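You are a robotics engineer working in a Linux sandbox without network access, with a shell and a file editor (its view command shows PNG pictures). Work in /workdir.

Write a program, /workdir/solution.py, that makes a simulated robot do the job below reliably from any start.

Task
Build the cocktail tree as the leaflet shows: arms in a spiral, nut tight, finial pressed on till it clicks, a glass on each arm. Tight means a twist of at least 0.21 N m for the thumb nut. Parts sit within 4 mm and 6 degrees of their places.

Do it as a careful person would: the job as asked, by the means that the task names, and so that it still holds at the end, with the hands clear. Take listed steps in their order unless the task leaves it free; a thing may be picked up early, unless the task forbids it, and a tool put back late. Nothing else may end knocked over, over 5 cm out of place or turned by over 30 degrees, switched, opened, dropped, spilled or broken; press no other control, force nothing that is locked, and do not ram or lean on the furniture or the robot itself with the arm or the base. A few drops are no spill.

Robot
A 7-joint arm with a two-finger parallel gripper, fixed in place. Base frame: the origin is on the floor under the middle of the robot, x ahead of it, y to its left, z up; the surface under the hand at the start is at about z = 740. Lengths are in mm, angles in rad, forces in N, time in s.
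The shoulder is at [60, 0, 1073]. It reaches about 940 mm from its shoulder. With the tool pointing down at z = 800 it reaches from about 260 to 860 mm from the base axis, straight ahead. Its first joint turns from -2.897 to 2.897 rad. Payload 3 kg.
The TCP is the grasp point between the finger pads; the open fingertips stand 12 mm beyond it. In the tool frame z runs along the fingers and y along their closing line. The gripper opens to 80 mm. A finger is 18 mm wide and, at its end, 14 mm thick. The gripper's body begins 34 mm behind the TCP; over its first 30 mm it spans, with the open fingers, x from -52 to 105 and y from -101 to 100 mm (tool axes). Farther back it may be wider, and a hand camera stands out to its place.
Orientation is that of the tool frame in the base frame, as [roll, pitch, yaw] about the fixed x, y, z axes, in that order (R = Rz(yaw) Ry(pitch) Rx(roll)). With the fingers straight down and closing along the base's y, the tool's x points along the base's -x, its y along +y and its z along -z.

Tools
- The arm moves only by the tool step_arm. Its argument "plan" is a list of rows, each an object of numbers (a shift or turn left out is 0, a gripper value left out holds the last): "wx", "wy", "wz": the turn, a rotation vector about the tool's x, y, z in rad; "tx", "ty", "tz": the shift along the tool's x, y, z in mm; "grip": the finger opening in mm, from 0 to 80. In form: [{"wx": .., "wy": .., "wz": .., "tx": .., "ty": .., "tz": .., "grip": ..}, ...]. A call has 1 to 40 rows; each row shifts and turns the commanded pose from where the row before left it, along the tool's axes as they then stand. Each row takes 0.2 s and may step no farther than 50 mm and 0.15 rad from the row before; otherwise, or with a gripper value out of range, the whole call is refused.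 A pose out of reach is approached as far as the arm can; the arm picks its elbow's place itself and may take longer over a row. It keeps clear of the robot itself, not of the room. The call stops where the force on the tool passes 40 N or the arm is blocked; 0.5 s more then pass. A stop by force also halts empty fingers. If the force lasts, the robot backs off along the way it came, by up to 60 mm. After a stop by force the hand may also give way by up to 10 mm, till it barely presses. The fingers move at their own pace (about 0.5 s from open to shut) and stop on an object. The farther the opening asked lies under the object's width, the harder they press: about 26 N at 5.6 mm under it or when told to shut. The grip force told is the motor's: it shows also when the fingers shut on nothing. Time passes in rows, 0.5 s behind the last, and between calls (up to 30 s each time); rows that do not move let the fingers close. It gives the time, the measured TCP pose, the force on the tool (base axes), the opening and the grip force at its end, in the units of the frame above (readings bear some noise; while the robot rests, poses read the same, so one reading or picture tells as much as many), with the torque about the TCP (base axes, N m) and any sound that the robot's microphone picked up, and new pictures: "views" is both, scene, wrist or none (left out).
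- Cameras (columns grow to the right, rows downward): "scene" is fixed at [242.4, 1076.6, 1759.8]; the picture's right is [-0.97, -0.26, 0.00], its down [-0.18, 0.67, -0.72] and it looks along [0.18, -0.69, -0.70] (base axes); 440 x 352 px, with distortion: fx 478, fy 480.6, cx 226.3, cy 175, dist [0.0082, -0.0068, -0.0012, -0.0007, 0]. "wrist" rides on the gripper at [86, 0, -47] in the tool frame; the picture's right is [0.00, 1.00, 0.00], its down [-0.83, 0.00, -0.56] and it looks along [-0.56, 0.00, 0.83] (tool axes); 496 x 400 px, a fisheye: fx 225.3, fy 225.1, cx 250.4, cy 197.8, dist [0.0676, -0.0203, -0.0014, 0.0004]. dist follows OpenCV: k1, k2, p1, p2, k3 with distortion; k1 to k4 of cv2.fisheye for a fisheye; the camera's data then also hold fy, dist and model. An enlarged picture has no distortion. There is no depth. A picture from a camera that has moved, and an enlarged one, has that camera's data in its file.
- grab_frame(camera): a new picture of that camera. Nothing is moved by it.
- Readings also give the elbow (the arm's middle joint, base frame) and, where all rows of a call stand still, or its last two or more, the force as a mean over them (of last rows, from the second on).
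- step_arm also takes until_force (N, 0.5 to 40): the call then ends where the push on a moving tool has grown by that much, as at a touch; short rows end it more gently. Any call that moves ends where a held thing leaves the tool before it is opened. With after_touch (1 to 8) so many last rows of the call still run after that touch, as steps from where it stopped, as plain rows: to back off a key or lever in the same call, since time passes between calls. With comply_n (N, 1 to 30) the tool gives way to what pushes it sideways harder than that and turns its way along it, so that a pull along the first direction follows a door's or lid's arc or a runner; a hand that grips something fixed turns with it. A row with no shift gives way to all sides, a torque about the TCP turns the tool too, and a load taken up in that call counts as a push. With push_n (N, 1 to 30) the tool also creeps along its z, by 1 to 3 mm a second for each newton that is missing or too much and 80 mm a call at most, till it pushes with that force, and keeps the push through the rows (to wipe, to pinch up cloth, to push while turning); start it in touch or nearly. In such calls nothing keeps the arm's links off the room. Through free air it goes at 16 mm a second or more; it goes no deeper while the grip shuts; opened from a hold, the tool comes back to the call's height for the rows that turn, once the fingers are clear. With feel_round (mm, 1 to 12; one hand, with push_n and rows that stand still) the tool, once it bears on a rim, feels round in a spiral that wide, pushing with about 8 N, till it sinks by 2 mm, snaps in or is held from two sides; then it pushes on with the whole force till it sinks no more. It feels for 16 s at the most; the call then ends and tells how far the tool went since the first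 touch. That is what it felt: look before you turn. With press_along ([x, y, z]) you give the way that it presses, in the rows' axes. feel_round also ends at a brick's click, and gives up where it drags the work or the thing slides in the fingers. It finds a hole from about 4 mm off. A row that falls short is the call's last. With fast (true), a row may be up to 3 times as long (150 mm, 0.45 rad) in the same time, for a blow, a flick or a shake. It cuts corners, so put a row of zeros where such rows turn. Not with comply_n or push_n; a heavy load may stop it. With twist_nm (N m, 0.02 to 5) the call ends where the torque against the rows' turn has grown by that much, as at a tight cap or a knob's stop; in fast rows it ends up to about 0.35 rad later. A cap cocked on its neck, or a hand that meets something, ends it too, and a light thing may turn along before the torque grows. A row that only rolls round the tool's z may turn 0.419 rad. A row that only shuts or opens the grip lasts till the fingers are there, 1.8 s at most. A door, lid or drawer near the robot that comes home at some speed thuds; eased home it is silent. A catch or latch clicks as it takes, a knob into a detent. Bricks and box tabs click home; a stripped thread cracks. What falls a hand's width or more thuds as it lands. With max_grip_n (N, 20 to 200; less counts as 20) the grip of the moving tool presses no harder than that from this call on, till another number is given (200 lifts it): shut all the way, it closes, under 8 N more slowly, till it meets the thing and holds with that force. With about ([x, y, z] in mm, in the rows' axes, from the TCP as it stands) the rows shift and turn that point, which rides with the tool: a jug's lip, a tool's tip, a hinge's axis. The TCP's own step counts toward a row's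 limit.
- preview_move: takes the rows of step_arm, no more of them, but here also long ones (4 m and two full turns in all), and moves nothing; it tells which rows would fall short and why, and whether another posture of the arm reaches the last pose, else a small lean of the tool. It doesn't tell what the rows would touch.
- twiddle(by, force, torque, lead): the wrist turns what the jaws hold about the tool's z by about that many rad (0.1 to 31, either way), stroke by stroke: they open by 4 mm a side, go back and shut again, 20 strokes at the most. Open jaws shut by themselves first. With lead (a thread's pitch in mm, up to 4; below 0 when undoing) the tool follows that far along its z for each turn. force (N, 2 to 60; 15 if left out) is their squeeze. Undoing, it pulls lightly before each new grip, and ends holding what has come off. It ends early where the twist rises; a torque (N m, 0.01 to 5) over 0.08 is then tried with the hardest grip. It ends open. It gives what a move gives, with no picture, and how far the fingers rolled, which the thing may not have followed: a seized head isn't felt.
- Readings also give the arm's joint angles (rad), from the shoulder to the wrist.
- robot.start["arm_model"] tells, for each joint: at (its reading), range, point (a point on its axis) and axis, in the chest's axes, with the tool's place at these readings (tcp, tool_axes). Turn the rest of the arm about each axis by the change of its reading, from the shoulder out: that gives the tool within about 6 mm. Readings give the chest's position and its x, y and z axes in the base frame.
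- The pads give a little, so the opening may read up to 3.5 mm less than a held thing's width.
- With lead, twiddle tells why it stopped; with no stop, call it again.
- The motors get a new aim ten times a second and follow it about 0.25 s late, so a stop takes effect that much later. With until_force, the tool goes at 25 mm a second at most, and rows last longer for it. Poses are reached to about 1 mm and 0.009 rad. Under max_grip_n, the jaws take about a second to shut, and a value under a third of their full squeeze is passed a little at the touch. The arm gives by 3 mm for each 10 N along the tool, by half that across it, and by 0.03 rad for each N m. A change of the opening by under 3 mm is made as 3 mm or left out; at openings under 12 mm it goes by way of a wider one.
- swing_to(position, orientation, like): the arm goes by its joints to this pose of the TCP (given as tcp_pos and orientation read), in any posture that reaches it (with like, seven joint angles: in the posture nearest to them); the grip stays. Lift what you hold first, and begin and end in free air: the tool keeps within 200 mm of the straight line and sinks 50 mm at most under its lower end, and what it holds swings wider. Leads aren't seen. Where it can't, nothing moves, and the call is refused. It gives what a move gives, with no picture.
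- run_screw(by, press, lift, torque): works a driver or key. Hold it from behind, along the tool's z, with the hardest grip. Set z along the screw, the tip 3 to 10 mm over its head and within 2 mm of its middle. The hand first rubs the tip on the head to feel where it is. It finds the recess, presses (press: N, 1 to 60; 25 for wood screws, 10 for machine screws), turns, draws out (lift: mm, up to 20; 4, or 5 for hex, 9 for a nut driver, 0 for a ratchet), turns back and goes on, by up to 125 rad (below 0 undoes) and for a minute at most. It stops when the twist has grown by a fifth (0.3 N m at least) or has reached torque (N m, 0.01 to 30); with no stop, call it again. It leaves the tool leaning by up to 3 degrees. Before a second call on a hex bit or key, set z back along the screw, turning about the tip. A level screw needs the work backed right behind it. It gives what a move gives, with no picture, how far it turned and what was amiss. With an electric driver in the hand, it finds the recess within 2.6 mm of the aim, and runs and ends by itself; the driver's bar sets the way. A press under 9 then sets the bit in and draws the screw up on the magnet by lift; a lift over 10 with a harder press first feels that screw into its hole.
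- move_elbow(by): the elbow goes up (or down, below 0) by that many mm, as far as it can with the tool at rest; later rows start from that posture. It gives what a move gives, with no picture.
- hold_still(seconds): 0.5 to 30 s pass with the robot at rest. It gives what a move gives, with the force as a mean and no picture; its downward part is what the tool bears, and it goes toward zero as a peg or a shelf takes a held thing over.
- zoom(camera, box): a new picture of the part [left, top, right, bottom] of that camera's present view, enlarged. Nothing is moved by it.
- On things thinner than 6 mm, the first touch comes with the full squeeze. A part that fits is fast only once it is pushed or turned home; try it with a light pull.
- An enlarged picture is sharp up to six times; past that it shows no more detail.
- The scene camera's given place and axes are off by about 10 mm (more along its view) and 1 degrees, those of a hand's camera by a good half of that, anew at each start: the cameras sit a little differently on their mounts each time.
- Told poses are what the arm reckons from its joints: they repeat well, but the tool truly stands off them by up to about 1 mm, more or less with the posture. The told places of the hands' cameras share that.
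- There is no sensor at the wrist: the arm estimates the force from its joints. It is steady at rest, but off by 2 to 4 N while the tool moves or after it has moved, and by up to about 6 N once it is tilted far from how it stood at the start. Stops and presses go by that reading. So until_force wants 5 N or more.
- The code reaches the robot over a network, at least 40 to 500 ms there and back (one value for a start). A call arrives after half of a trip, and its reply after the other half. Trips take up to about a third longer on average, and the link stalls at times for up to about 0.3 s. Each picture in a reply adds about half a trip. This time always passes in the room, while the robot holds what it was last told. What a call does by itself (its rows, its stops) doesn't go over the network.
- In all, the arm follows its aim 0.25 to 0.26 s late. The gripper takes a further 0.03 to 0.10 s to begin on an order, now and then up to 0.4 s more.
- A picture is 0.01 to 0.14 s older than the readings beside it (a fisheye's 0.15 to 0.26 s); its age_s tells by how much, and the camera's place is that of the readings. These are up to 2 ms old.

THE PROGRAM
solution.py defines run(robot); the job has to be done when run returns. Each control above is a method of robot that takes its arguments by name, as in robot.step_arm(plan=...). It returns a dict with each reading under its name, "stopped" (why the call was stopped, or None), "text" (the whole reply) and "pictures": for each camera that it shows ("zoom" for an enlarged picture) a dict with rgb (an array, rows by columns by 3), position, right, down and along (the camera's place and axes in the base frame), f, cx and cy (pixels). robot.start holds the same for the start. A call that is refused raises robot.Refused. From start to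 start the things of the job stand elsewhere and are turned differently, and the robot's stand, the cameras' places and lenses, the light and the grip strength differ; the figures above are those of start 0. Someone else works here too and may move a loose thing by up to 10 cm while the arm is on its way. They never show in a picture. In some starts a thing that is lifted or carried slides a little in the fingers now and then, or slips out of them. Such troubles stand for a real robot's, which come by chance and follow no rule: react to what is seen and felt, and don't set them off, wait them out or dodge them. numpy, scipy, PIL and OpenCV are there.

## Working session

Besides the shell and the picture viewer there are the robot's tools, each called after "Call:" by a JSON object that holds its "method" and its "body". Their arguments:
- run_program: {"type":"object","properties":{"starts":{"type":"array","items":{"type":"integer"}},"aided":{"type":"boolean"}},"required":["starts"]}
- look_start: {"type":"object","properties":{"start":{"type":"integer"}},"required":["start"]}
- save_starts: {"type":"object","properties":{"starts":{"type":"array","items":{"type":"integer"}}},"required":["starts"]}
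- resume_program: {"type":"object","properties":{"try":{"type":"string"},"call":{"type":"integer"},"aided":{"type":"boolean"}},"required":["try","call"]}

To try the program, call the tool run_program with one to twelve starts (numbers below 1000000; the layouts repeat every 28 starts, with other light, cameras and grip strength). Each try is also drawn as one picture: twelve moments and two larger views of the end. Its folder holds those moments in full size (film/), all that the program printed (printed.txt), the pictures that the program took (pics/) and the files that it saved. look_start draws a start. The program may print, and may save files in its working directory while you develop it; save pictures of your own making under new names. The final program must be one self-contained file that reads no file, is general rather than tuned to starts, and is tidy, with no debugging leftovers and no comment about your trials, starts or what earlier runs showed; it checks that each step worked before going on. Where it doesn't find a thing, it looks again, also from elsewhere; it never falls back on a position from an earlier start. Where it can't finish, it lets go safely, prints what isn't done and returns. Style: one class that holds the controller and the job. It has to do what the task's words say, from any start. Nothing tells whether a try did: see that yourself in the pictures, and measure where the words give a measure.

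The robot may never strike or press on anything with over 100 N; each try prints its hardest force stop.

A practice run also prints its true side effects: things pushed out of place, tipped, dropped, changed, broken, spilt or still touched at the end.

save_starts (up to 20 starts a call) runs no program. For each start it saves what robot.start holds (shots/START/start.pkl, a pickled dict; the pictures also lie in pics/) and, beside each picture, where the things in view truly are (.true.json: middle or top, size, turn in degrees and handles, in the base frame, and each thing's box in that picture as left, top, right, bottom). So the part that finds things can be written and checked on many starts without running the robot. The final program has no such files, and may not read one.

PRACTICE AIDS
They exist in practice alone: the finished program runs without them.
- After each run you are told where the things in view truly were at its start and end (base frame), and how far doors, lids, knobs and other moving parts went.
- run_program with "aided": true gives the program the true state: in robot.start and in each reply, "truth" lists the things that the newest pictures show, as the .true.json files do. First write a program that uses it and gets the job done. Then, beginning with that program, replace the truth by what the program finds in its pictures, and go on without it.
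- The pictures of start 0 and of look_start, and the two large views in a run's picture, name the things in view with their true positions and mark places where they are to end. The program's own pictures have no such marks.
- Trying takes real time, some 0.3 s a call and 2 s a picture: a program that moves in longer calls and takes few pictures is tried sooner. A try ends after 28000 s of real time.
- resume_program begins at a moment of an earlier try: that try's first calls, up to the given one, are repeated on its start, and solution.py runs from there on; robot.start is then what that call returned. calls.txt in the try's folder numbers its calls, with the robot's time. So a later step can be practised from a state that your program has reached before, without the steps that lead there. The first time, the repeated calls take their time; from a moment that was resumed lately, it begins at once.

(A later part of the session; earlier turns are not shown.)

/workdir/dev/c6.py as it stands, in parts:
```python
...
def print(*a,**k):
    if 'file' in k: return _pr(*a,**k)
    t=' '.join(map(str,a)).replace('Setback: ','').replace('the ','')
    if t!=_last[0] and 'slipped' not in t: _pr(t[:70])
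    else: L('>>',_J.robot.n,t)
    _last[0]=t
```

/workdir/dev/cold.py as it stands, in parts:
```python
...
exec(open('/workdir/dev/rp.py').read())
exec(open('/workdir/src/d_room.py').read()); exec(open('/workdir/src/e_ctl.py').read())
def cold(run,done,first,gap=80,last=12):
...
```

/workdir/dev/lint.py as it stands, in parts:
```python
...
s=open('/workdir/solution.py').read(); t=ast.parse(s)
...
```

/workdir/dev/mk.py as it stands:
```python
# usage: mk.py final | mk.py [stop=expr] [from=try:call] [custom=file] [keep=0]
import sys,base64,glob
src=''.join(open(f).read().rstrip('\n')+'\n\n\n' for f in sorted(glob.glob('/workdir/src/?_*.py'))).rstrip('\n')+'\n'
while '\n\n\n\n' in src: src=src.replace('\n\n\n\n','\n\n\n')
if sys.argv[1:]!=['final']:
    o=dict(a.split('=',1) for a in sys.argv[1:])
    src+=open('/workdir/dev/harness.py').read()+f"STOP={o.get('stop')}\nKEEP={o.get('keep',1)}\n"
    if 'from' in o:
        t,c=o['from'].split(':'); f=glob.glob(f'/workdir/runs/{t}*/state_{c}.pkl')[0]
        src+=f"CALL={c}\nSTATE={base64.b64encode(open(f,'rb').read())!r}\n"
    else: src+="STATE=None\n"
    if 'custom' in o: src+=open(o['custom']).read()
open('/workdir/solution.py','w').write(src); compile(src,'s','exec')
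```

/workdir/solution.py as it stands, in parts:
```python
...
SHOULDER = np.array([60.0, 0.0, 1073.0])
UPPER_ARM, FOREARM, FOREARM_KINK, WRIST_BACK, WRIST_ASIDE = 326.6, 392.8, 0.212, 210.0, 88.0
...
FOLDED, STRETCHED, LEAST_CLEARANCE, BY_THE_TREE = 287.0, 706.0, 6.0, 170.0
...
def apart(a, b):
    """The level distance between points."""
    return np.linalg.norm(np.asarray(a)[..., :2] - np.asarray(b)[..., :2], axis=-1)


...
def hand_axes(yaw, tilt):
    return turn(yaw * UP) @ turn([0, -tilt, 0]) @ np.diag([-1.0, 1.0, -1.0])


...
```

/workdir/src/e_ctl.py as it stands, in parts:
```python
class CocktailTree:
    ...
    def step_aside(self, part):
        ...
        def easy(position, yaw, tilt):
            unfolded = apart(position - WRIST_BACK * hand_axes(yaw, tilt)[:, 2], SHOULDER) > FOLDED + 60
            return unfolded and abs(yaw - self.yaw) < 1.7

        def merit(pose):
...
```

```bash
cd /workdir; sed -n 1,12p runs/065_start2873/log.txt | cut -c1-170; python3 dev/mk.py final && python3 dev/lint.py; cp solution.py dev/final_i.py; rm -rf dev/src_068; cp -r src dev/src_068; diff <(cat dev/final_g.py) solution.py | grep -c '^[<>]'; grep -n "open(\|pickle\|truth\|base64" solution.py
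```

```text
joints [-0.141, 1.065, 0.483, 1.157, -0.684, 0.387, -2.871] elbow [374.1, -6.1, 1162.8]
== 494 do_step ('glass', 5) 09:36
495 t998 travel<head_for<reach_for p[912.0, 167.5, 914.8] F[1.0, 0.5, 0.8] Mz-0.22 g67.9 e-64 q[ 0.4 -0.8 -2.8]  
497 t1001 travel<head_for<reach_for p[912.2, 167.0, 850.7] F[1.3, 0.9, 1.5] Mz-0.16 g67.9 e-59 q[ 0.3 -0.8 -2.7]  
   fit 498 glass locate_on_end share 0.56 at [912.8  164.74 739.78] d[ 0.48 -1.72 -0.22] w[-0. -0.  0.]
LOOK glass again=False share 0.56 at [912.8  164.74] tipped 0
499 t1010 travel<step_aside<measure p[866.9, 89.1, 854.5] F[1.2, 2.5, 0.5] Mz-0.12 g67.9 e-33 q[ 0.2  0.3 -1.2]  
   fit 500 glass locate_on_end share 0.67 at [913.45 166.03 740.89] d[ 1.13 -0.43  0.89] w[ 0. -0.  0.]
LOOK glass again=True share 0.67 at [913.45 166.03] tipped 0
501 t1019 travel<head_for<reach_for p[913.1, 166.8, 850.2] F[-0.4, 1.6, -0.4] Mz-0.25 g67.9 e-56 q[ 0.3 -0.7 -2.8]  
   fit 502 glass locate_on_end share 0.48 at [913.01 165.66 739.62] d[-0.45 -0.37 -0.38] w[-0.  0.  0.]
LOOK glass again=False share 0.48 at [913.01 165.66] tipped 0
unused top ['run']
unused methods ['__init__', 'fit_arm', 'fit_spacer', 'fit_nut', 'fit_finial', 'fit_glass']
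unused attrs set()
unused fields []
unused local fit_spacer {'_seat'}
undefined self set()
1896 lines
51
```

```bash
cd /workdir; cat > /tmp/e.py <<'EOF'
p='/workdir/src/e_ctl.py'; s=open(p).read()
old='''            unfolded = apart(position - WRIST_BACK * hand_axes(yaw, tilt)[:, 2], SHOULDER) > FOLDED + 60
            return unfolded and abs(yaw - self.yaw) < 1.7
'''
new='''            """Near the robot, a wide turn of the hand would twist the arm."""
            spare = apart(position - WRIST_BACK * hand_axes(yaw, tilt)[:, 2], SHOULDER) - FOLDED
            return spare > 60 and abs(yaw - self.yaw) < max(1.7, spare / 100)
'''
assert s.count(old)==1
open(p,'w').write(s.replace(old,new))
EOF
python3 /tmp/e.py; python3 dev/mk.py final && python3 dev/lint.py | tail -2; cp solution.py dev/final_i.py; rm -rf dev/src_068; cp -r src dev/src_068; awk 'length>120' solution.py | wc -l; grep -n -A26 "def step_aside" solution.py
```

```text
undefined self set()
1897 lines
0
1373:    def step_aside(self, part):
1374-        """Takes the hand to where its camera sees a part slantwise, and from another side than now."""
1375-        def sight(position, axes):
1376-            return position + axes @ CAMERA_PLACE - part.place
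1377-
1378-        def easy(position, yaw, tilt):
1379-            """Near the robot, a wide turn of the hand would twist the arm."""
1380-            spare = apart(position - WRIST_BACK * hand_axes(yaw, tilt)[:, 2], SHOULDER) - FOLDED
1381-            return spare > 60 and abs(yaw - self.yaw) < max(1.7, spare / 100)
1382-
1383-        def merit(pose):
1384-            new = sight(pose[0], hand_axes(*pose[1:]))
1385-            change = np.linalg.norm(unit(new) - unit(sight(self.aim, self.axes)))
1386-            return (3 * min(self.clearance(*pose, self.gap, columns), 15) + 40 * min(change, 0.55)
1387-                    - 25 * screened(part.place + new, part.place + 8 * UP, columns, 6.0) - abs(pose[1] - self.yaw))
1388-
1389-        columns = self.obstacles(part)
1390-        poses = [(at_height(part.place - back * heading(yaw), TABLE + 115), yaw, tilt)
1391-                 for yaw in workable(ALL_ROUND, part.place) for back, tilt in ((40, 0.0), (50, 0.3), (90, 0.4))]
1392-        best = max((pose for pose in poses if easy(*pose)), key=merit, default=None)
1393-        if best is not None and self.clearance(*best, self.gap, columns) > LEAST_CLEARANCE:
1394-            self.unwind()
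1395-            self.travel(*best)
1396-
1397-    def measure(self, part):
1398-        """Corrects a loose part's record by a close look, and by one from elsewhere if the first is unclear."""
1399-        slack = 14 + BULK[part.kind][0] * (part.tipped and not part.exact)
```

Call:
{"method": "run_program", "body": {"starts": [2884,2885,2886,2887,2888,2889,2890,2891,2892,2893]}}

```text
start 2884: the program ran to its end; ended at 1004 s after 469 calls; force stops 0; side effects: none; picture: runs/068_start2884/film.png
truly, at the start (base frame, mm): tree arm middle [506.0, 488.0, 746.0], turned -107.0 degrees; banded shooter glass middle [408.0, -235.0, 768.0], turned 66.0 degrees; tree spacer middle [352.0, -143.0, 747.0], turned -42.0 degrees; tree arm middle [495.0, 315.0, 746.0], turned -116.0 degrees; banded shooter glass middle [646.0, -388.0, 768.0], turned -94.0 degrees; tree spacer middle [307.0, -76.0, 747.0], turned 42.0 degrees; tree arm middle [384.0, 92.0, 746.0], turned -125.0 degrees; banded shooter glass middle [384.0, -351.0, 768.0], turned 40.0 degrees; tree spacer middle [331.0, -35.0, 747.0], turned 144.0 degrees; tree arm middle [655.0, 409.0, 746.0], turned -37.0 degrees; banded shooter glass middle [539.0, -375.0, 768.0], turned 145.0 degrees; tree spacer middle [516.0, -447.0, 747.0], turned 134.0 degrees; tree arm middle [746.0, 256.0, 746.0], turned 17.0 degrees; banded shooter glass middle [643.0, -539.0, 768.0], turned -81.0 degrees; tree spacer middle [573.0, -313.0, 747.0], turned 126.0 degrees; tree arm middle [655.0, 105.0, 746.0], turned 52.0 degrees
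truly, at the end (base frame, mm): tree arm middle [473.0, 11.0, 906.0], turned 134.0 degrees; banded shooter glass middle [422.0, -47.0, 801.0], turned 7.0 degrees; tree spacer middle [508.0, -25.0, 815.0], turned -122.0 degrees; tree arm middle [544.0, -60.0, 828.0], turned -45.0 degrees; banded shooter glass middle [596.0, -3.0, 879.0], turned -4.0 degrees; tree spacer middle [508.0, -25.0, 841.0], turned -112.0 degrees; tree arm middle [495.0, -73.0, 802.0], turned -105.0 degrees; banded shooter glass middle [484.0, -112.0, 827.0], turned 55.0 degrees; tree arm middle [522.0, 24.0, 880.0], turned 74.0 degrees; banded shooter glass middle [572.0, -88.0, 853.0], turned 160.0 degrees; tree spacer middle [508.0, -24.0, 867.0], turned 39.0 degrees; tree arm middle [557.0, -12.0, 854.0], turned 14.0 degrees; banded shooter glass middle [445.0, 40.0, 931.0], turned -66.0 degrees; tree spacer middle [508.0, -25.0, 893.0], turned 1.0 degrees; tree arm middle [460.0, -37.0, 776.0], turned -165.0 degrees; banded shooter glass middle [534.0, 62.0, 905.0], turned 73.0 degrees
The cocktail tree is built.

start 2885: the program ran to its end; ended at 1014 s after 528 calls; force stops 0; side effects: none; picture: runs/068_start2885/film.png
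truly, at the start (base frame, mm): tree arm middle [103.0, 677.0, 746.0], turned -120.0 degrees; banded shooter glass middle [586.0, 174.0, 768.0], turned 108.0 degrees; tree spacer middle [483.0, 76.0, 747.0], turned 26.0 degrees; tree arm middle [225.0, 385.0, 746.0], turned 8.0 degrees; banded shooter glass middle [570.0, 88.0, 768.0], turned 24.0 degrees; tree spacer middle [507.0, 217.0, 747.0], turned -118.0 degrees; tree arm middle [343.0, 495.0, 746.0], turned 17.0 degrees; banded shooter glass middle [823.0, 198.0, 768.0], turned -6.0 degrees; tree spacer middle [266.0, 252.0, 747.0], turned -24.0 degrees; tree arm middle [280.0, 841.0, 746.0], turned 158.0 degrees; banded shooter glass middle [675.0, 2.0, 768.0], turned 122.0 degrees; tree spacer middle [531.0, -114.0, 747.0], turned 178.0 degrees; tree arm middle [307.0, 623.0, 746.0], turned 108.0 degrees; banded shooter glass middle [687.0, 141.0, 768.0], turned 170.0 degrees; tree spacer middle [490.0, 15.0, 747.0], turned 74.0 degrees; tree arm middle [421.0, 618.0, 746.0], turned 95.0 degrees
truly, at the end (base frame, mm): tree arm middle [452.0, 386.0, 854.0], turned 60.0 degrees; banded shooter glass middle [383.0, 264.0, 801.0], turned 2.0 degrees; tree spacer middle [426.0, 342.0, 841.0], turned 42.0 degrees; tree arm middle [402.0, 298.0, 776.0], turned -120.0 degrees; banded shooter glass middle [473.0, 264.0, 827.0], turned -156.0 degrees; tree spacer middle [427.0, 342.0, 789.0], turned 166.0 degrees; tree arm middle [453.0, 299.0, 802.0], turned -59.0 degrees; banded shooter glass middle [383.0, 420.0, 905.0], turned -95.0 degrees; tree spacer middle [427.0, 342.0, 815.0], turned -25.0 degrees; tree arm middle [376.0, 342.0, 906.0], turned 180.0 degrees; banded shooter glass middle [336.0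, 342.0, 931.0], turned -122.0 degrees; tree spacer middle [427.0, 342.0, 893.0], turned -81.0 degrees; tree arm middle [477.0, 342.0, 828.0], turned 0.0 degrees; banded shooter glass middle [517.0, 342.0, 853.0], turned -176.0 degrees; tree spacer middle [427.0, 342.0, 867.0], turned 86.0 degrees; tree arm middle [402.0, 386.0, 880.0], turned 119.0 degrees
Setback: the arm slipped out of the fingers.
Setback: the glass slipped out of the fingers.
Setback: the arm was stopped on its way.
The cocktail tree is built.

start 2886: the program ran to its end; ended at 836 s after 437 calls; force stops 0; side effects: none; picture: runs/068_start2886/film.png
truly, at the start (base frame, mm): tree arm middle [530.0, 480.0, 746.0], turned -15.0 degrees; banded shooter glass middle [603.0, -254.0, 768.0], turned 72.0 degrees; tree spacer middle [519.0, -314.0, 747.0], turned -63.0 degrees; tree arm middle [458.0, 348.0, 746.0], turned 8.0 degrees; banded shooter glass middle [549.0, -149.0, 768.0], turned 34.0 degrees; tree spacer middle [337.0, -178.0, 747.0], turned 40.0 degrees; tree arm middle [403.0, 217.0, 746.0], turned -61.0 degrees; banded shooter glass middle [471.0, -269.0, 768.0], turned 145.0 degrees; tree spacer middle [350.0, -111.0, 747.0], turned -159.0 degrees; tree arm middle [681.0, 555.0, 746.0], turned 104.0 degrees; banded shooter glass middle [709.0, -369.0, 768.0], turned -120.0 degrees; tree spacer middle [436.0, -322.0, 747.0], turned 36.0 degrees; tree arm middle [660.0, 388.0, 746.0], turned -22.0 degrees; banded shooter glass middle [335.0, -337.0, 768.0], turned 154.0 degrees; tree spacer middle [395.0, 2.0, 747.0], turned 55.0 degrees; tree arm middle [607.0, 234.0, 746.0], turned 127.0 degrees
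truly, at the end (base frame, mm): tree arm middle [558.0, 130.0, 880.0], turned 74.0 degrees; banded shooter glass middle [607.0, 17.0, 853.0], turned 102.0 degrees; tree spacer middle [543.0, 81.0, 867.0], turned -143.0 degrees; tree arm middle [579.0, 46.0, 828.0], turned -45.0 degrees; banded shooter glass middle [520.0, -6.0, 827.0], turned -11.0 degrees; tree spacer middle [543.0, 81.0, 841.0], turned -86.0 degrees; tree arm middle [530.0, 33.0, 802.0], turned -105.0 degrees; banded shooter glass middle [630.0, 104.0, 879.0], turned 145.0 degrees; tree spacer middle [544.0, 82.0, 815.0], turned 136.0 degrees; tree arm middle [508.0, 117.0, 906.0], turned 134.0 degrees; banded shooter glass middle [480.0, 146.0, 931.0], turned -180.0 degrees; tree spacer middle [544.0, 81.0, 893.0], turned 0.0 degrees; tree arm middle [593.0, 94.0, 854.0], turned 14.0 degrees; banded shooter glass middle [569.0, 168.0, 905.0], turned -131.0 degrees; tree spacer middle [544.0, 81.0, 789.0], turned -117.0 degrees; tree arm middle [495.0, 68.0, 776.0], turned -165.0 degrees
The cocktail tree is built.

start 2887: the program ran to its end; ended at 1040 s after 505 calls; force stops 0; side effects: none; picture: runs/068_start2887/film.png
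truly, at the start (base frame, mm): tree arm middle [854.0, 46.0, 746.0], turned -10.0 degrees; banded shooter glass middle [342.0, -307.0, 768.0], turned 28.0 degrees; tree spacer middle [255.0, -265.0, 747.0], turned 170.0 degrees; tree arm middle [761.0, -133.0, 746.0], turned 74.0 degrees; banded shooter glass middle [348.0, -518.0, 768.0], turned 70.0 degrees; tree spacer middle [84.0, -371.0, 747.0], turned -133.0 degrees; tree arm middle [666.0, -72.0, 746.0], turned 94.0 degrees; banded shooter glass middle [356.0, -636.0, 768.0], turned 65.0 degrees; tree spacer middle [286.0, -188.0, 747.0], turned -76.0 degrees; tree arm middle [884.0, -169.0, 746.0], turned -20.0 degrees; banded shooter glass middle [194.0, -622.0, 768.0], turned 56.0 degrees; tree spacer middle [448.0, -109.0, 747.0], turned -20.0 degrees; tree arm middle [549.0, -102.0, 746.0], turned 71.0 degrees; banded shooter glass middle [311.0, -409.0, 768.0], turned 93.0 degrees; tree spacer middle [38.0, -338.0, 747.0], turned 170.0 degrees; tree arm middle [817.0, -296.0, 746.0], turned 23.0 degrees
truly, at the end (base frame, mm): tree arm middle [542.0, -226.0, 906.0], turned 89.0 degrees; banded shooter glass middle [465.0, -232.0, 801.0], turned -107.0 degrees; tree spacer middle [542.0, -277.0, 841.0], turned -176.0 degrees; tree arm middle [542.0, -327.0, 828.0], turned -90.0 degrees; banded shooter glass middle [542.0, -368.0, 853.0], turned 129.0 degrees; tree spacer middle [542.0, -277.0, 867.0], turned 92.0 degrees; tree arm middle [498.0, -302.0, 802.0], turned -150.0 degrees; banded shooter glass middle [621.0, -233.0, 905.0], turned 155.0 degrees; tree spacer middle [542.0, -277.0, 815.0], turned -90.0 degrees; tree arm middle [586.0, -252.0, 880.0], turned 29.0 degrees; banded shooter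 glass middle [543.0, -187.0, 931.0], turned -109.0 degrees; tree spacer middle [542.0, -277.0, 789.0], turned 80.0 degrees; tree arm middle [498.0, -252.0, 776.0], turned 150.0 degrees; banded shooter glass middle [464.0, -321.0, 827.0], turned -117.0 degrees; tree spacer middle [542.0, -277.0, 893.0], turned -71.0 degrees; tree arm middle [586.0, -302.0, 854.0], turned -30.0 degrees
Setback: the nut caught on the stud.
The cocktail tree is built.

start 2888: the program ran to its end; ended at 1091 s after 476 calls; force stops 0; side effects: none; picture: runs/068_start2888/film.png
truly, at the start (base frame, mm): tree arm middle [103.0, 707.0, 746.0], turned 50.0 degrees; banded shooter glass middle [531.0, -25.0, 768.0], turned -177.0 degrees; tree spacer middle [455.0, 214.0, 747.0], turned 29.0 degrees; tree arm middle [161.0, 552.0, 746.0], turned 36.0 degrees; banded shooter glass middle [321.0, 139.0, 768.0], turned 38.0 degrees; tree spacer middle [294.0, 360.0, 747.0], turned 2.0 degrees; tree arm middle [227.0, 434.0, 746.0], turned -5.0 degrees; banded shooter glass middle [773.0, 199.0, 768.0], turned -52.0 degrees; tree spacer middle [530.0, 156.0, 747.0], turned 105.0 degrees; tree arm middle [307.0, 758.0, 746.0], turned 49.0 degrees; banded shooter glass middle [592.0, 58.0, 768.0], turned 12.0 degrees; tree spacer middle [600.0, -51.0, 747.0], turned -115.0 degrees; tree arm middle [303.0, 612.0, 746.0], turned 59.0 degrees; banded shooter glass middle [471.0, 145.0, 768.0], turned 176.0 degrees; tree spacer middle [528.0, 103.0, 747.0], turned -128.0 degrees; tree arm middle [401.0, 536.0, 746.0], turned 58.0 degrees
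truly, at the end (base frame, mm): tree arm middle [402.0, 386.0, 880.0], turned 119.0 degrees; banded shooter glass middle [383.0, 421.0, 905.0], turned 3.0 degrees; tree spacer middle [427.0, 342.0, 789.0], turned -79.0 degrees; tree arm middle [452.0, 386.0, 854.0], turned 59.0 degrees; banded shooter glass middle [473.0, 264.0, 827.0], turned 38.0 degrees; tree spacer middle [427.0, 342.0, 815.0], turned -75.0 degrees; tree arm middle [452.0, 298.0, 802.0], turned -60.0 degrees; banded shooter glass middle [473.0, 420.0, 879.0], turned 23.0 degrees; tree spacer middle [427.0, 342.0, 867.0], turned 179.0 degrees; tree arm middle [376.0, 342.0, 905.0], turned 179.0 degrees; banded shooter glass middle [518.0, 342.0, 853.0], turned 27.0 degrees; tree spacer middle [427.0, 342.0, 841.0], turned 168.0 degrees; tree arm middle [477.0, 342.0, 828.0], turned 0.0 degrees; banded shooter glass middle [383.0, 264.0, 801.0], turned -170.0 degrees; tree spacer middle [427.0, 342.0, 893.0], turned -13.0 degrees; tree arm middle [402.0, 298.0, 776.0], turned -120.0 degrees
The cocktail tree is built.

start 2889: the program ran to its end; ended at 1105 s after 494 calls; force stops 0; side effects: none; picture: runs/068_start2889/film.png
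truly, at the start (base frame, mm): tree arm middle [69.0, 767.0, 746.0], turned 155.0 degrees; banded shooter glass middle [631.0, 268.0, 768.0], turned -31.0 degrees; tree spacer middle [452.0, 318.0, 747.0], turned -150.0 degrees; tree arm middle [153.0, 648.0, 746.0], turned 10.0 degrees; banded shooter glass middle [551.0, 257.0, 768.0], turned 7.0 degrees; tree spacer middle [487.0, 98.0, 747.0], turned 175.0 degrees; tree arm middle [243.0, 461.0, 746.0], turned -42.0 degrees; banded shooter glass middle [567.0, -60.0, 768.0], turned -146.0 degrees; tree spacer middle [398.0, 136.0, 747.0], turned -68.0 degrees; tree arm middle [273.0, 840.0, 746.0], turned -172.0 degrees; banded shooter glass middle [356.0, 311.0, 768.0], turned 86.0 degrees; tree spacer middle [571.0, 63.0, 747.0], turned -8.0 degrees; tree arm middle [309.0, 736.0, 746.0], turned 32.0 degrees; banded shooter glass middle [714.0, 299.0, 768.0], turned 135.0 degrees; tree spacer middle [439.0, 49.0, 747.0], turned 53.0 degrees; tree arm middle [415.0, 603.0, 746.0], turned 5.0 degrees
truly, at the end (base frame, mm): tree arm middle [376.0, 442.0, 906.0], turned 180.0 degrees; banded shooter glass middle [518.0, 441.0, 853.0], turned 74.0 degrees; tree spacer middle [426.0, 442.0, 789.0], turned -70.0 degrees; tree arm middle [477.0, 442.0, 828.0], turned 0.0 degrees; banded shooter glass middle [472.0, 365.0, 827.0], turned 82.0 degrees; tree spacer middle [427.0, 442.0, 841.0], turned 48.0 degrees; tree arm middle [402.0, 398.0, 776.0], turned -120.0 degrees; banded shooter glass middle [336.0, 443.0, 931.0], turned -102.0 degrees; tree spacer middle [427.0, 443.0, 815.0], turned -137.0 degrees; tree arm middle [402.0, 486.0, 880.0], turned 119.0 degrees; banded shooter glass middle [383.0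, 364.0, 801.0], turned 71.0 degrees; tree spacer middle [427.0, 442.0, 893.0], turned 101.0 degrees; tree arm middle [452.0, 486.0, 854.0], turned 60.0 degrees; banded shooter glass middle [383.0, 521.0, 905.0], turned 0.0 degrees; tree spacer middle [426.0, 442.0, 867.0], turned -94.0 degrees; tree arm middle [452.0, 398.0, 802.0], turned -60.0 degrees
Setback: the nut caught on the stud.
The cocktail tree is built.

start 2890: the program ran to its end; ended at 2040 s after 811 calls; force stops 0; side effects: none; picture: runs/068_start2890/film.png
truly, at the start (base frame, mm): tree arm middle [519.0, 402.0, 746.0], turned -152.0 degrees; banded shooter glass middle [350.0, -74.0, 768.0], turned 62.0 degrees; tree spacer middle [496.0, 176.0, 747.0], turned -36.0 degrees; tree arm middle [390.0, 293.0, 746.0], turned -73.0 degrees; banded shooter glass middle [344.0, -364.0, 768.0], turned 40.0 degrees; tree spacer middle [260.0, -155.0, 747.0], turned 109.0 degrees; tree arm middle [330.0, 155.0, 746.0], turned 91.0 degrees; banded shooter glass middle [636.0, -349.0, 768.0], turned -122.0 degrees; tree spacer middle [396.0, -181.0, 747.0], turned -52.0 degrees; tree arm middle [709.0, 455.0, 746.0], turned 156.0 degrees; banded shooter glass middle [438.0, -413.0, 768.0], turned 87.0 degrees; tree spacer middle [203.0, -339.0, 747.0], turned 177.0 degrees; tree arm middle [690.0, 302.0, 746.0], turned 154.0 degrees; banded shooter glass middle [550.0, -304.0, 768.0], turned -136.0 degrees; tree spacer middle [275.0, -478.0, 747.0], turned -116.0 degrees; tree arm middle [562.0, 229.0, 746.0], turned -21.0 degrees
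truly, at the end (base frame, mm): tree arm middle [487.0, 59.0, 879.0], turned 73.0 degrees; banded shooter glass middle [385.0, -12.0, 801.0], turned 47.0 degrees; tree spacer middle [473.0, 11.0, 789.0], turned -58.0 degrees; tree arm middle [508.0, -25.0, 828.0], turned -46.0 degrees; banded shooter glass middle [560.0, 33.0, 879.0], turned 145.0 degrees; tree spacer middle [473.0, 11.0, 841.0], turned 3.0 degrees; tree arm middle [424.0, -2.0, 776.0], turned -165.0 degrees; banded shooter glass middle [675.0, -283.0, 762.0], turned -128.0 degrees; tree spacer middle [473.0, 11.0, 815.0], turned -126.0 degrees; tree arm middle [438.0, 47.0, 905.0], turned 133.0 degrees; banded shooter glass middle [499.0, 98.0, 905.0], turned -107.0 degrees; tree spacer middle [473.0, 11.0, 867.0], turned 54.0 degrees; tree arm middle [522.0, 23.0, 854.0], turned 14.0 degrees; banded shooter glass middle [536.0, -54.0, 853.0], turned -61.0 degrees; tree spacer middle [472.0, 10.0, 892.0], turned -28.0 degrees; tree arm middle [460.0, -38.0, 802.0], turned -105.0 degrees
Setback: the arm slipped out of the fingers.
Setback: the arm was stopped on its way.
Setback: the glass slipped out of the fingers.
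Setback: no glass is in sight.
Setback: no glass is in sight.
Setback: no glass is in sight.
Setback: no glass is in sight.
Setback: no glass is in sight.
Setback: no glass is in sight.
Setback: no glass is in sight.
Setback: no glass is in sight.
Setback: no glass is in sight.
Setback: no glass is in sight.
Setback: no glass is in sight.
Setback: no glass is in sight.
Setback: no glass is in sight.
Setback: no glass is in sight.
Stopped, as no glass is in sight. Not done: glass 6.

start 2891: the program ran to its end; ended at 942 s after 504 calls; force stops 0; side effects: none; picture: runs/068_start2891/film.png
truly, at the start (base frame, mm): tree arm middle [510.0, 414.0, 746.0], turned 3.0 degrees; banded shooter glass middle [348.0, -150.0, 768.0], turned 130.0 degrees; tree spacer middle [376.0, -90.0, 747.0], turned 76.0 degrees; tree arm middle [425.0, 329.0, 746.0], turned -1.0 degrees; banded shooter glass middle [255.0, -238.0, 768.0], turned 87.0 degrees; tree spacer middle [437.0, -374.0, 747.0], turned 56.0 degrees; tree arm middle [408.0, 268.0, 746.0], turned -20.0 degrees; banded shooter glass middle [437.0, -281.0, 768.0], turned -127.0 degrees; tree spacer middle [337.0, 64.0, 747.0], turned 44.0 degrees; tree arm middle [570.0, 171.0, 746.0], turned 151.0 degrees; banded shooter glass middle [507.0, -225.0, 768.0], turned -98.0 degrees; tree spacer middle [318.0, -447.0, 747.0], turned -133.0 degrees; tree arm middle [364.0, 173.0, 746.0], turned -36.0 degrees; banded shooter glass middle [368.0, -233.0, 768.0], turned 74.0 degrees; tree spacer middle [230.0, -388.0, 747.0], turned 153.0 degrees; tree arm middle [678.0, 260.0, 746.0], turned 50.0 degrees
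truly, at the end (base frame, mm): tree arm middle [438.0, 47.0, 906.0], turned 134.0 degrees; banded shooter glass middle [386.0, -14.0, 801.0], turned -80.0 degrees; tree spacer middle [473.0, 10.0, 867.0], turned 169.0 degrees; tree arm middle [487.0, 59.0, 880.0], turned 73.0 degrees; banded shooter glass middle [498.0, 97.0, 905.0], turned -108.0 degrees; tree spacer middle [473.0, 11.0, 815.0], turned 2.0 degrees; tree arm middle [509.0, -25.0, 828.0], turned -45.0 degrees; banded shooter glass middle [560.0, 32.0, 879.0], turned -67.0 degrees; tree spacer middle [473.0, 10.0, 789.0], turned -32.0 degrees; tree arm middle [460.0, -38.0, 802.0], turned -105.0 degrees; banded shooter glass middle [450.0, -77.0, 827.0], turned 67.0 degrees; tree spacer middle [473.0, 10.0, 893.0], turned -73.0 degrees; tree arm middle [424.0, -3.0, 776.0], turned -165.0 degrees; banded shooter glass middle [536.0, -54.0, 853.0], turned 60.0 degrees; tree spacer middle [473.0, 10.0, 841.0], turned 34.0 degrees; tree arm middle [522.0, 23.0, 854.0], turned 14.0 degrees
Setback: the arm slipped out of the fingers.
Setback: the arm was stopped on its way.
Setback: the nut slipped out of the fingers.
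The cocktail tree is built.

start 2892: the program ran to its end; ended at 1066 s after 514 calls; force stops 0; side effects: none; picture: runs/068_start2892/film.png
truly, at the start (base frame, mm): tree arm middle [154.0, 720.0, 746.0], turned -84.0 degrees; banded shooter glass middle [761.0, 167.0, 768.0], turned -157.0 degrees; tree spacer middle [697.0, 78.0, 747.0], turned -95.0 degrees; tree arm middle [210.0, 540.0, 746.0], turned 37.0 degrees; banded shooter glass middle [311.0, 269.0, 768.0], turned -83.0 degrees; tree spacer middle [506.0, -104.0, 747.0], turned -139.0 degrees; tree arm middle [279.0, 400.0, 746.0], turned 73.0 degrees; banded shooter glass middle [510.0, -7.0, 768.0], turned 81.0 degrees; tree spacer middle [477.0, 142.0, 747.0], turned 177.0 degrees; tree arm middle [311.0, 692.0, 746.0], turned 31.0 degrees; banded shooter glass middle [421.0, 211.0, 768.0], turned 8.0 degrees; tree spacer middle [414.0, 79.0, 747.0], turned -59.0 degrees; tree arm middle [362.0, 628.0, 746.0], turned 41.0 degrees; banded shooter glass middle [709.0, -35.0, 768.0], turned 106.0 degrees; tree spacer middle [584.0, 100.0, 747.0], turned 110.0 degrees; tree arm middle [398.0, 515.0, 746.0], turned 56.0 degrees
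truly, at the end (base frame, mm): tree arm middle [426.0, 342.0, 906.0], turned 180.0 degrees; banded shooter glass middle [566.0, 343.0, 853.0], turned -113.0 degrees; tree spacer middle [477.0, 342.0, 867.0], turned 78.0 degrees; tree arm middle [502.0, 386.0, 854.0], turned 60.0 degrees; banded shooter glass middle [522.0, 262.0, 827.0], turned 6.0 degrees; tree spacer middle [477.0, 342.0, 893.0], turned -146.0 degrees; tree arm middle [502.0, 298.0, 802.0], turned -60.0 degrees; banded shooter glass middle [433.0, 421.0, 905.0], turned 117.0 degrees; tree spacer middle [477.0, 342.0, 789.0], turned 132.0 degrees; tree arm middle [452.0, 386.0, 880.0], turned 119.0 degrees; banded shooter glass middle [432.0, 266.0, 801.0], turned -7.0 degrees; tree spacer middle [477.0, 342.0, 841.0], turned -125.0 degrees; tree arm middle [527.0, 342.0, 828.0], turned 0.0 degrees; banded shooter glass middle [387.0, 342.0, 931.0], turned 106.0 degrees; tree spacer middle [477.0, 342.0, 815.0], turned -140.0 degrees; tree arm middle [452.0, 298.0, 776.0], turned -120.0 degrees
Setback: the spacer is no longer there.
Setback: the spacer is no longer there.
Setback: the glass slipped out of the fingers.
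Setback: the arm was stopped on its way.
The cocktail tree is built.

start 2893: the program ran to its end; ended at 978 s after 457 calls; force stops 0; side effects: none; picture: runs/068_start2893/film.png
truly, at the start (base frame, mm): tree arm middle [529.0, 526.0, 746.0], turned -70.0 degrees; banded shooter glass middle [431.0, -273.0, 768.0], turned -121.0 degrees; tree spacer middle [630.0, 161.0, 747.0], turned 132.0 degrees; tree arm middle [445.0, 285.0, 746.0], turned -36.0 degrees; banded shooter glass middle [459.0, -124.0, 768.0], turned 155.0 degrees; tree spacer middle [634.0, -253.0, 747.0], turned 65.0 degrees; tree arm middle [398.0, 199.0, 746.0], turned 136.0 degrees; banded shooter glass middle [352.0, -453.0, 768.0], turned -129.0 degrees; tree spacer middle [227.0, -193.0, 747.0], turned -16.0 degrees; tree arm middle [804.0, 375.0, 746.0], turned -28.0 degrees; banded shooter glass middle [373.0, -146.0, 768.0], turned -61.0 degrees; tree spacer middle [391.0, -41.0, 747.0], turned -83.0 degrees; tree arm middle [629.0, 359.0, 746.0], turned -16.0 degrees; banded shooter glass middle [644.0, -360.0, 768.0], turned 35.0 degrees; tree spacer middle [561.0, -409.0, 747.0], turned -177.0 degrees; tree arm middle [571.0, 312.0, 746.0], turned -38.0 degrees
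truly, at the end (base frame, mm): tree arm middle [522.0, 95.0, 880.0], turned 74.0 degrees; banded shooter glass middle [595.0, 70.0, 879.0], turned -121.0 degrees; tree spacer middle [508.0, 46.0, 815.0], turned 63.0 degrees; tree arm middle [495.0, -3.0, 802.0], turned -105.0 degrees; banded shooter glass middle [422.0, 24.0, 801.0], turned 126.0 degrees; tree spacer middle [509.0, 46.0, 841.0], turned 41.0 degrees; tree arm middle [460.0, 33.0, 776.0], turned -165.0 degrees; banded shooter glass middle [444.0, 109.0, 931.0], turned -84.0 degrees; tree spacer middle [508.0, 46.0, 867.0], turned -131.0 degrees; tree arm middle [472.0, 82.0, 906.0], turned 135.0 degrees; banded shooter glass middle [485.0, -41.0, 827.0], turned -46.0 degrees; tree spacer middle [508.0, 45.0, 789.0], turned -1.0 degrees; tree arm middle [557.0, 59.0, 854.0], turned 15.0 degrees; banded shooter glass middle [533.0, 133.0, 905.0], turned 125.0 degrees; tree spacer middle [508.0, 46.0, 893.0], turned -67.0 degrees; tree arm middle [544.0, 10.0, 828.0], turned -45.0 degrees
The cocktail tree is built.
```

```bash
cd /workdir; ls runs/068_start2890 runs/068_start2890/film; python3 - <<'EOF'
from PIL import Image
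import glob
im=Image.open('runs/068_start2884/film.png'); print(im.size)
EOF
ls runs/068_start2890/pics | wc -l; ls runs/068_start2890/pics | tail -4; cat mont.py | head -20
```

```text
runs/068_start2890:
calls.txt
film
film.png
pics
printed.txt
solution.py

runs/068_start2890/film:
00_0s.png
01_69s.png
02_123s.png
03_196s.png
04_282s.png
05_443s.png
06_675s.png
07_976s.png
08_1143s.png
09_1415s.png
10_1655s.png
11_2040s.png
(1280, 1000)
574
869_wrist.json
869_wrist.png
871_wrist.json
871_wrist.png
import sys, pickle, numpy as np, cv2
ims=[]
for s in range(20):
    d=pickle.load(open(f'shots/{s}/start.pkl','rb'))
    a=d['pictures']['scene']['rgb']; b=d['pictures']['wrist']['rgb']
    print(s,d['tcp_pos'],d['orientation'],d['joint angles'],d['pictures']['scene']['position'],a.shape,b.shape, d['pictures']['wrist']['f'], d['pictures']['wrist'].get('model'))
    im=np.zeros((400,940,3),np.uint8); im[:a.shape[0],:a.shape[1]]=a; im[:b.shape[0],444:444+b.shape[1]]=b
    cv2.putText(im,str(s),(5,390),0,1,(255,255,0),2)
    ims.append(im)
for k in range(0,20,6):
    g=ims[k:k+6]
    while len(g)<6: g.append(np.zeros_like(ims[0]))
    cv2.imwrite(f'v/m{k}.png',np.vstack([np.hstack(g[i:i+2]) for i in range(0,6,2)])[:,:,::-1])
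```

View /workdir/runs/068_start2890/film.png

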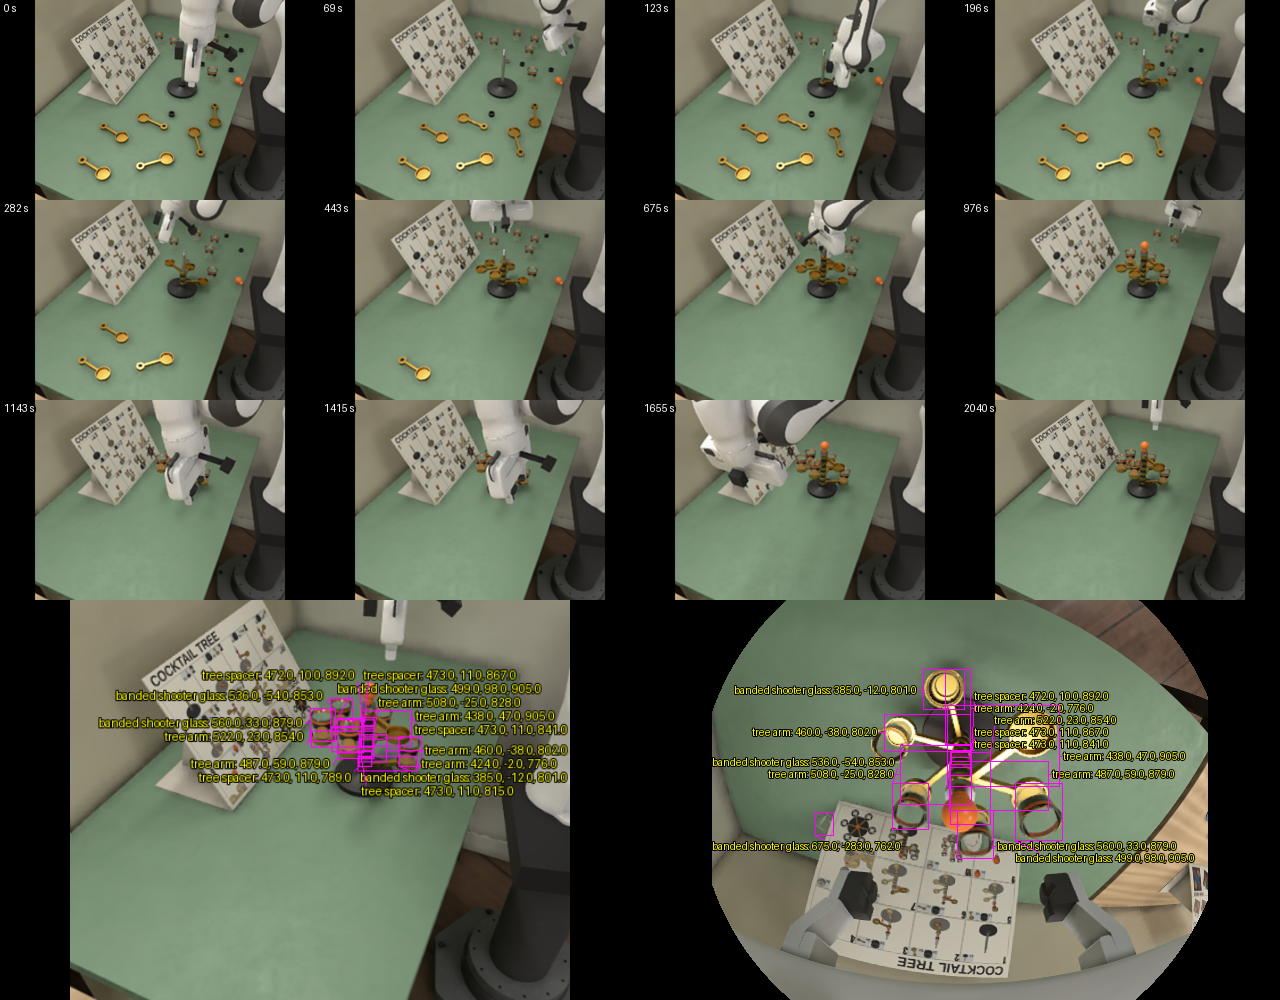

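```bash
cd /workdir; cat dev/rp.py | head -50; sed -n 1,200p src/c_map.py; grep -n "LOOKOUTS =" -A3 src/a_geom.py
```

```text
# replay helpers: pictures of a run by call number
exec(open('/workdir/dev/tl.py').read())
import re
def pics(run):
    d=glob.glob(f'/workdir/runs/{run}')[0]; calls=[l.split() for l in open(d+'/calls.txt')]
    out={}
    for name,kind in(('zoom','zoom'),('grab_frame','wrist')):
        ns=[int(c[0]) for c in calls if c[-1]==name]
        fs=sorted(f[:-5] for f in glob.glob(d+f'/pics/*_{kind}.json') if not f.endswith('true.json') and not os.path.basename(f).startswith('000'))
        if len(ns)!=len(fs): print('mismatch',run,name,len(ns),len(fs))
        out.update(zip(ns,fs))
    return out
def fits(run):
    gap=80
    for l in open(glob.glob(f'/workdir/runs/{run}')[0]+'/log.txt'):
        m=re.search(r' g([\d.]+) e',l)
        if m: gap=float(m[1])
        m=re.match(r'\s+fit (\d+) (\w+) (\S+) share (\S+) at \[(.*?)\] d\[(.*?)\] w\[(.*?)\]',l)
        if m: yield Record(n=int(m[1]),kind=m[2],fn=m[3],share=float(m[4]),at=np.array(m[5].split(),float),d=np.array(m[6].split(),float),w=np.array(m[7].split(),float),gap=gap)
def mount_of(run): return pickle.load(open(sorted(glob.glob(f'/workdir/runs/{run}/state_*.pkl'),key=lambda f:int(f.split('_')[-1][:-4]))[-1],'rb'))['mount']
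def gaps_of(run):
    out={}
    for l in open(f'/workdir/runs/{run}/log.txt'):
        m=re.match(r'(\d+) t.* g([\d.]+) e',l)
        if m: out[int(m[1])]=float(m[2])
    return out
def wides(run):
    P=pics(run); G=gaps_of(run); S=pickle.load(open(sorted(glob.glob(f'/workdir/runs/{run}/state_*.pkl'),key=lambda f:int(f.split('_')[-1][:-4]))[-1],'rb'))
    for n,f in sorted(P.items()):
        if f.endswith('wrist') and n>12:
            yield n,f,mkview(loadpic(f),G[max(k for k in G if k<n)],S['mount']),S
# ------------------------------------------------------- the table from above

def plan_view(view, tint, z, cell=2.0, steepest=1.0):
    """Lays a picture onto the level plane at z; tints are told against the table's."""
    extent = (view.eye[2] - z) * np.tan(steepest)
    ticks = np.arange(-extent, extent, cell)
    points = np.stack(np.broadcast_arrays(view.eye[0] + ticks[:, None], view.eye[1] + ticks, z), axis=-1)
    pixels = project(view, points)
    colour = tints(sample(view.rgb, pixels)) - tint
    seen = (np.isfinite(colour[..., 0]) & ~behind_hand(view, points) & (apart(points, view.eye) < extent - 2 * cell)
            & (np.linalg.norm(pixels - view.centre, axis=-1) < 1.08 * view.focus[0]))
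    red, blue, light = np.where(seen[..., None], colour, 0).transpose(2, 0, 1).astype(np.float32)
    green = seen & (np.abs(red) < 0.12) & (np.abs(blue) < 0.13) & (light > -1.3)
    smooth = [cv2.blur(a.astype(np.float32), (int(70 / cell),) * 2) for a in (light * green, green)]
    light = light - (smooth[0] + 0.01 * np.sum(light * green) / (1 + green.sum())) / (smooth[1] + 0.01)
    return Record(points=points, cell=cell, seen=seen, red=red, blue=blue, light=light, green=green)


def ring_mean(plan, layer, inner, outer):
    """The mean of a layer over the seen cells of a ring about each cell."""
    ticks = np.arange(-int(outer / plan.cell), int(outer / plan.cell) + 1) * plan.cell
    radius = np.hypot(ticks[:, None], ticks)
    kernel = ((radius >= inner) & (radius <= outer)).astype(np.float32)
    kernel /= kernel.sum()
    total, seen = (cv2.filter2D(a.astype(np.float32), -1, kernel, borderType=cv2.BORDER_CONSTANT)
                   for a in (layer * plan.seen, plan.seen))
    return total / np.maximum(seen, 0.7)


def layer_at(plan, layer, points):
    cells = np.round((points - plan.points[0, 0])[..., :2] / plan.cell).astype(int).clip(0, len(layer) - 1)
    return layer[cells[..., 0], cells[..., 1]]


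def all_round(plan, layer, inner, outer, place):
    """The mean of a layer over the worse half of the twelve sectors of a ring."""
    spokes = heading(np.arange(48) * PI / 24)[:, None] * np.linspace(inner, outer, 5)[:, None]
    return np.sort(layer_at(plan, layer, place + spokes).reshape(12, -1).mean(1))[:6].mean()


def spot_rings(plan, rings, spacing):
    """Places, with a score from 0 to 1, where each (layer, inner, outer) ring is filled."""
    score = np.prod([ring_mean(plan, *band) for band in rings], axis=0)
    score = cv2.GaussianBlur(score, (0, 0), 1.0)
    tops = np.argwhere((score > 0.25) & (score == ndimage.maximum_filter(score, int(spacing / plan.cell))))
    places = [plan.points[i, j] for i, j in tops]
    found = [(at_height(p, TABLE), np.prod([all_round(plan, *band, p) for band in rings])) for p in places]
    return sorted(found, key=lambda item: -item[1])


def spot_foot(view, tint):
    """Where a dark disc as large as the tree's foot shows on the table, or None."""
    plan = plan_view(view, tint, TABLE + FOOT_EDGE, 3.0, 1.05)
    dark = (plan.light < -0.15) & (plan.red > 0.1) & (plan.red < 0.6) & (plan.blue > 0.08)
    found = spot_rings(plan, [(dark, 0, 40), (dark, 45, 60), (plan.green, 72, 85)], 100)
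    return found[0][0] if found and found[0][1] > 0.05 else None


def spot_arms(plan):
    """The hubs, angles and scores of the arms that lie in a plan view."""
    brass = plan.seen & (plan.red > 0.12) & ((plan.red - plan.blue > 0.2) | (plan.light > 0.2))
    other = np.where(plan.seen, ~brass, 0.7)
    angles = np.radians(np.arange(0, 360, 2.0))
    shapes = [(brass, line((30, 0, 0), (72, 0, 0), 12)), (brass, ring(10.5, 0, count=12)),
              (other, np.vstack([line((22, y, 0), (56, y, 0), 8) for y in (-17, 17)])),
              (other, ring(23, 0, count=12)[2:-1])]
    found = []
    for cup, score in spot_rings(plan, [(brass, 0, 19), (brass, 15, 19), (other, 34, 40)], 40):
        for layer, shape in shapes:
            points = cup + (shape[:, :3] - [ARM_SPAN, 0, 0]) @ turn(-angles[:, None] * UP)
            score = score * layer_at(plan, layer, points).mean(1)
        score = ndimage.gaussian_filter1d(score, 1.0, mode="wrap")
        angle = angles[score.argmax()]
        found.append((cup - ARM_SPAN * heading(angle), score.max(), angle))
    return found


def orange_cells(plan):
    return (plan.red > 0.45) & (plan.red + 0.45 * plan.blue > 0.32)


def spot_bands(plan):
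    """Places, with a score, of orange patches on the open table that are as large as a glass's band."""
    labels, count = ndimage.label(ndimage.binary_closing(orange_cells(plan), iterations=2))
    found = []
    for label in range(1, count + 1):
        points = plan.points[labels == label]
        place = at_height(points.mean(0), TABLE)
        if len(points) * plan.cell ** 2 > 120 and 16 < apart(points, place).max() < 36:
            found.append((place, 0.5 * layer_at(plan, plan.green, place + ring(48, 0)[:, :3]).mean() ** 0.5))
    return found


def spot_strays(plan, eye, room, columns):
    """Places, with a score, of small things on the table for which neither the columns nor the leaflet account."""
    def sight(height):
        points = plan.points[stray]
        return eye + (points - eye) * (eye[2] - TABLE - height) / (eye[2] - points[:, 2:])

    stray = plan.seen & (~plan.green | (plan.red + plan.blue > 0.18))
    local = ((sight(0) - room.origin) @ room.axes)[:, :2]
    stray[stray] = np.all((local > room.low) & (local < room.high), axis=1)
    for column in columns:
        stray[stray] = ~screened(eye, plan.points[stray], column[None], 4.0)
    plain = ~stray
    stray &= apart(plan.points, eye) < 410
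    for height in np.arange(0, LEAFLET_TOP, 25):
        stray[stray] = room_gaps(room, np.insert(sight(height), 3, 12.0, axis=1)) > 0
    return [(place, 0.6 * score) for place, score in spot_rings(plan, [(stray, 0, 8), (plain, 26, 32)], 30)]


def new_part(kind, place, angle=0.0, **facts):
    """A part's record: score and slant tell how well it was spotted, exact that its outline was fitted."""
    return Record(**{"kind": kind, "place": place, "angle": angle, "tipped": 0,
                     "score": 1.0, "slant": 0.0, "exact": False, **facts})


def columns_of(part):
    """Upright cylinders that hold a part, as rows of x, y, radius, top and bottom."""
    radius, height = BULK[part.kind]
    steps, bottom = [(0, radius)], part.place[2]
    if part.kind == "arm":
        steps = [(0, HUB_RADIUS), (20, 6), (30, 6), (40, 6), (50, 6), (60, 6), (ARM_SPAN, CUP_RADIUS)]
    elif part.tipped:
        steps, height = [(0, radius + 3), (part.exact * height / 2, radius)], 2 * radius
    return np.array([[*(part.place + along * heading(part.angle))[:2], width, bottom + height, bottom]
                     for along, width in steps])


def screened(eye, points, columns, slack):
    """Whether one of the columns holds a point or stands between it and the eye, for a point or for rows of them."""
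    points = points[..., None, :]
    sight, aside = eye - points, columns[:, :2] - points[..., :2]
    enter, leave = ((z - points[..., 2]) / sight[..., 2] for z in (columns[:, 4] - slack, columns[:, 3] + slack))
    nearest = np.sum(aside * sight[..., :2], axis=-1) / (np.sum(sight[..., :2] ** 2, axis=-1) + 1e-6)
    enter, leave = enter.clip(0, None), leave.clip(None, 1)
    miss = apart(np.clip(nearest, enter, leave)[..., None] * sight, aside)
    return np.any((miss < columns[:, 2] + slack) & (enter < leave), axis=-1)


def overlap(a, b):
    """Whether two parts claim the same spot; the finial can lie close in under a glass's flare."""
    share = 0.6 if {a.kind, b.kind} == {"finial", "glass"} else 0.85
    a, b = columns_of(a), columns_of(b)
    return bool(np.any(apart(a[:, None], b) < share * (a[:, None, 2] + b[:, 2])))


def spot_parts(view, tint, room, tree, known, lost):
    """The known loose parts, brought up to date by a wide picture.

    tree holds the tree's columns. Whatever else lies about is taken for a part of the kind that is lost.
    """
    low = plan_view(view, tint, TABLE + 8)
    high = plan_view(view, tint, TABLE + GLASS_HEIGHT - 4)
    grey = (low.red > 0.1) & (low.red < 0.55) & (low.blue > 0.06) & (low.light > -0.6)
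    middle = plan_view(view, tint, TABLE + GLASS_RADIUS + 8)
    orange, by_table = orange_cells(low), ndimage.binary_dilation(low.green, iterations=10)
    marked = (high.light < -0.17) | (high.red > 0.15)
    candidates = {
        "arm": spot_arms(low),
        "finial": spot_rings(low, [(orange, 0, 8), (orange, 8, 13), (orange, 0, 13), (by_table & ~orange, 30, 37)], 40),
        "glass": spot_rings(high, [(marked, 19, 22.5), (~marked, 0, 12), (high.green, 30, 38)], 40),
        "nut": spot_rings(low, [(grey, 6, 12), (low.green, 23, 29)], 26),
        "spacer": spot_rings(low, [(low.light < -0.4, 3, 10), (low.green & (low.light > -0.5), 22, 28)], 20),
        "tipped glass": spot_bands(middle) if lost == "glass" else []}
    fresh, columns = [], tree
    for name, found in candidates.items():
        for place, score, *angle in found:
            part = new_part(name.split()[-1], place, *angle, tipped=int("tipped" in name),
                            score=score, slant=apart(place, view.eye))
            top = GLASS_RADIUS + 8 if part.tipped else BULK[part.kind][1] - 5
            if score > LEAST_SCORE and not screened(view.eye, place + top * UP, columns, 6.0):
                fresh.append(part)
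                columns = np.vstack([columns, columns_of(part)])
    if lost in ("spacer", "nut", "finial"):
        columns = np.vstack([columns, *[columns_of(old) for old in known if old.kind != lost]])
        fresh += [new_part(lost, place, tipped=int(lost != "finial"), score=score, slant=apart(place, view.eye))
                  for place, score in spot_strays(low, view.eye, room, columns) if score > LEAST_SCORE]

    parts = list(fresh)
    for old in known:
        plan, radii = (high, [17, 21, 25]) if old.kind == "glass" else (low, [5, 8, 11])
        rims = old.place + heading(ALL_ROUND)[:, None] * np.array(radii)[:, None]
        gone = layer_at(plan, plan.green & (plan.light > -0.17), rims).mean() > 0.9
        if old.tipped and old.kind == "glass":
            gone = layer_at(middle, middle.seen & ~orange_cells(middle), rims).all()
        twin = next((new for new in fresh if new.kind == old.kind and overlap(new, old)), None)
        if twin is None:
            parts += [] if gone else [old]
        elif (apart(columns_of(twin)[-1], columns_of(old)[-1]) < (45 if twin.tipped or old.tipped else 10)
              and old.score - old.slant / 800 > twin.score - twin.slant / 800):
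            vars(twin).update(vars(old))
    kept = []
    for part in sorted(parts, key=lambda p: p.slant / 800 - p.score - PRECEDENCE[p.kind]):
        if not any(overlap(part, other) for other in kept):
            kept.append(part)
    return kept


def chart_room(views, tint, foot):
73:LOOKOUTS = ((-40, 130, 1.57), (-40, -130, -1.57), (60, 400, 1.57), (60, -400, -1.57), (230, 330, 0.6),
74-            (200, -330, -0.6), (-150, 330, 0.0), (-150, -330, 0.0), (-130, 0, 0.0), (100, 0, 3.0))
75-
76-
```

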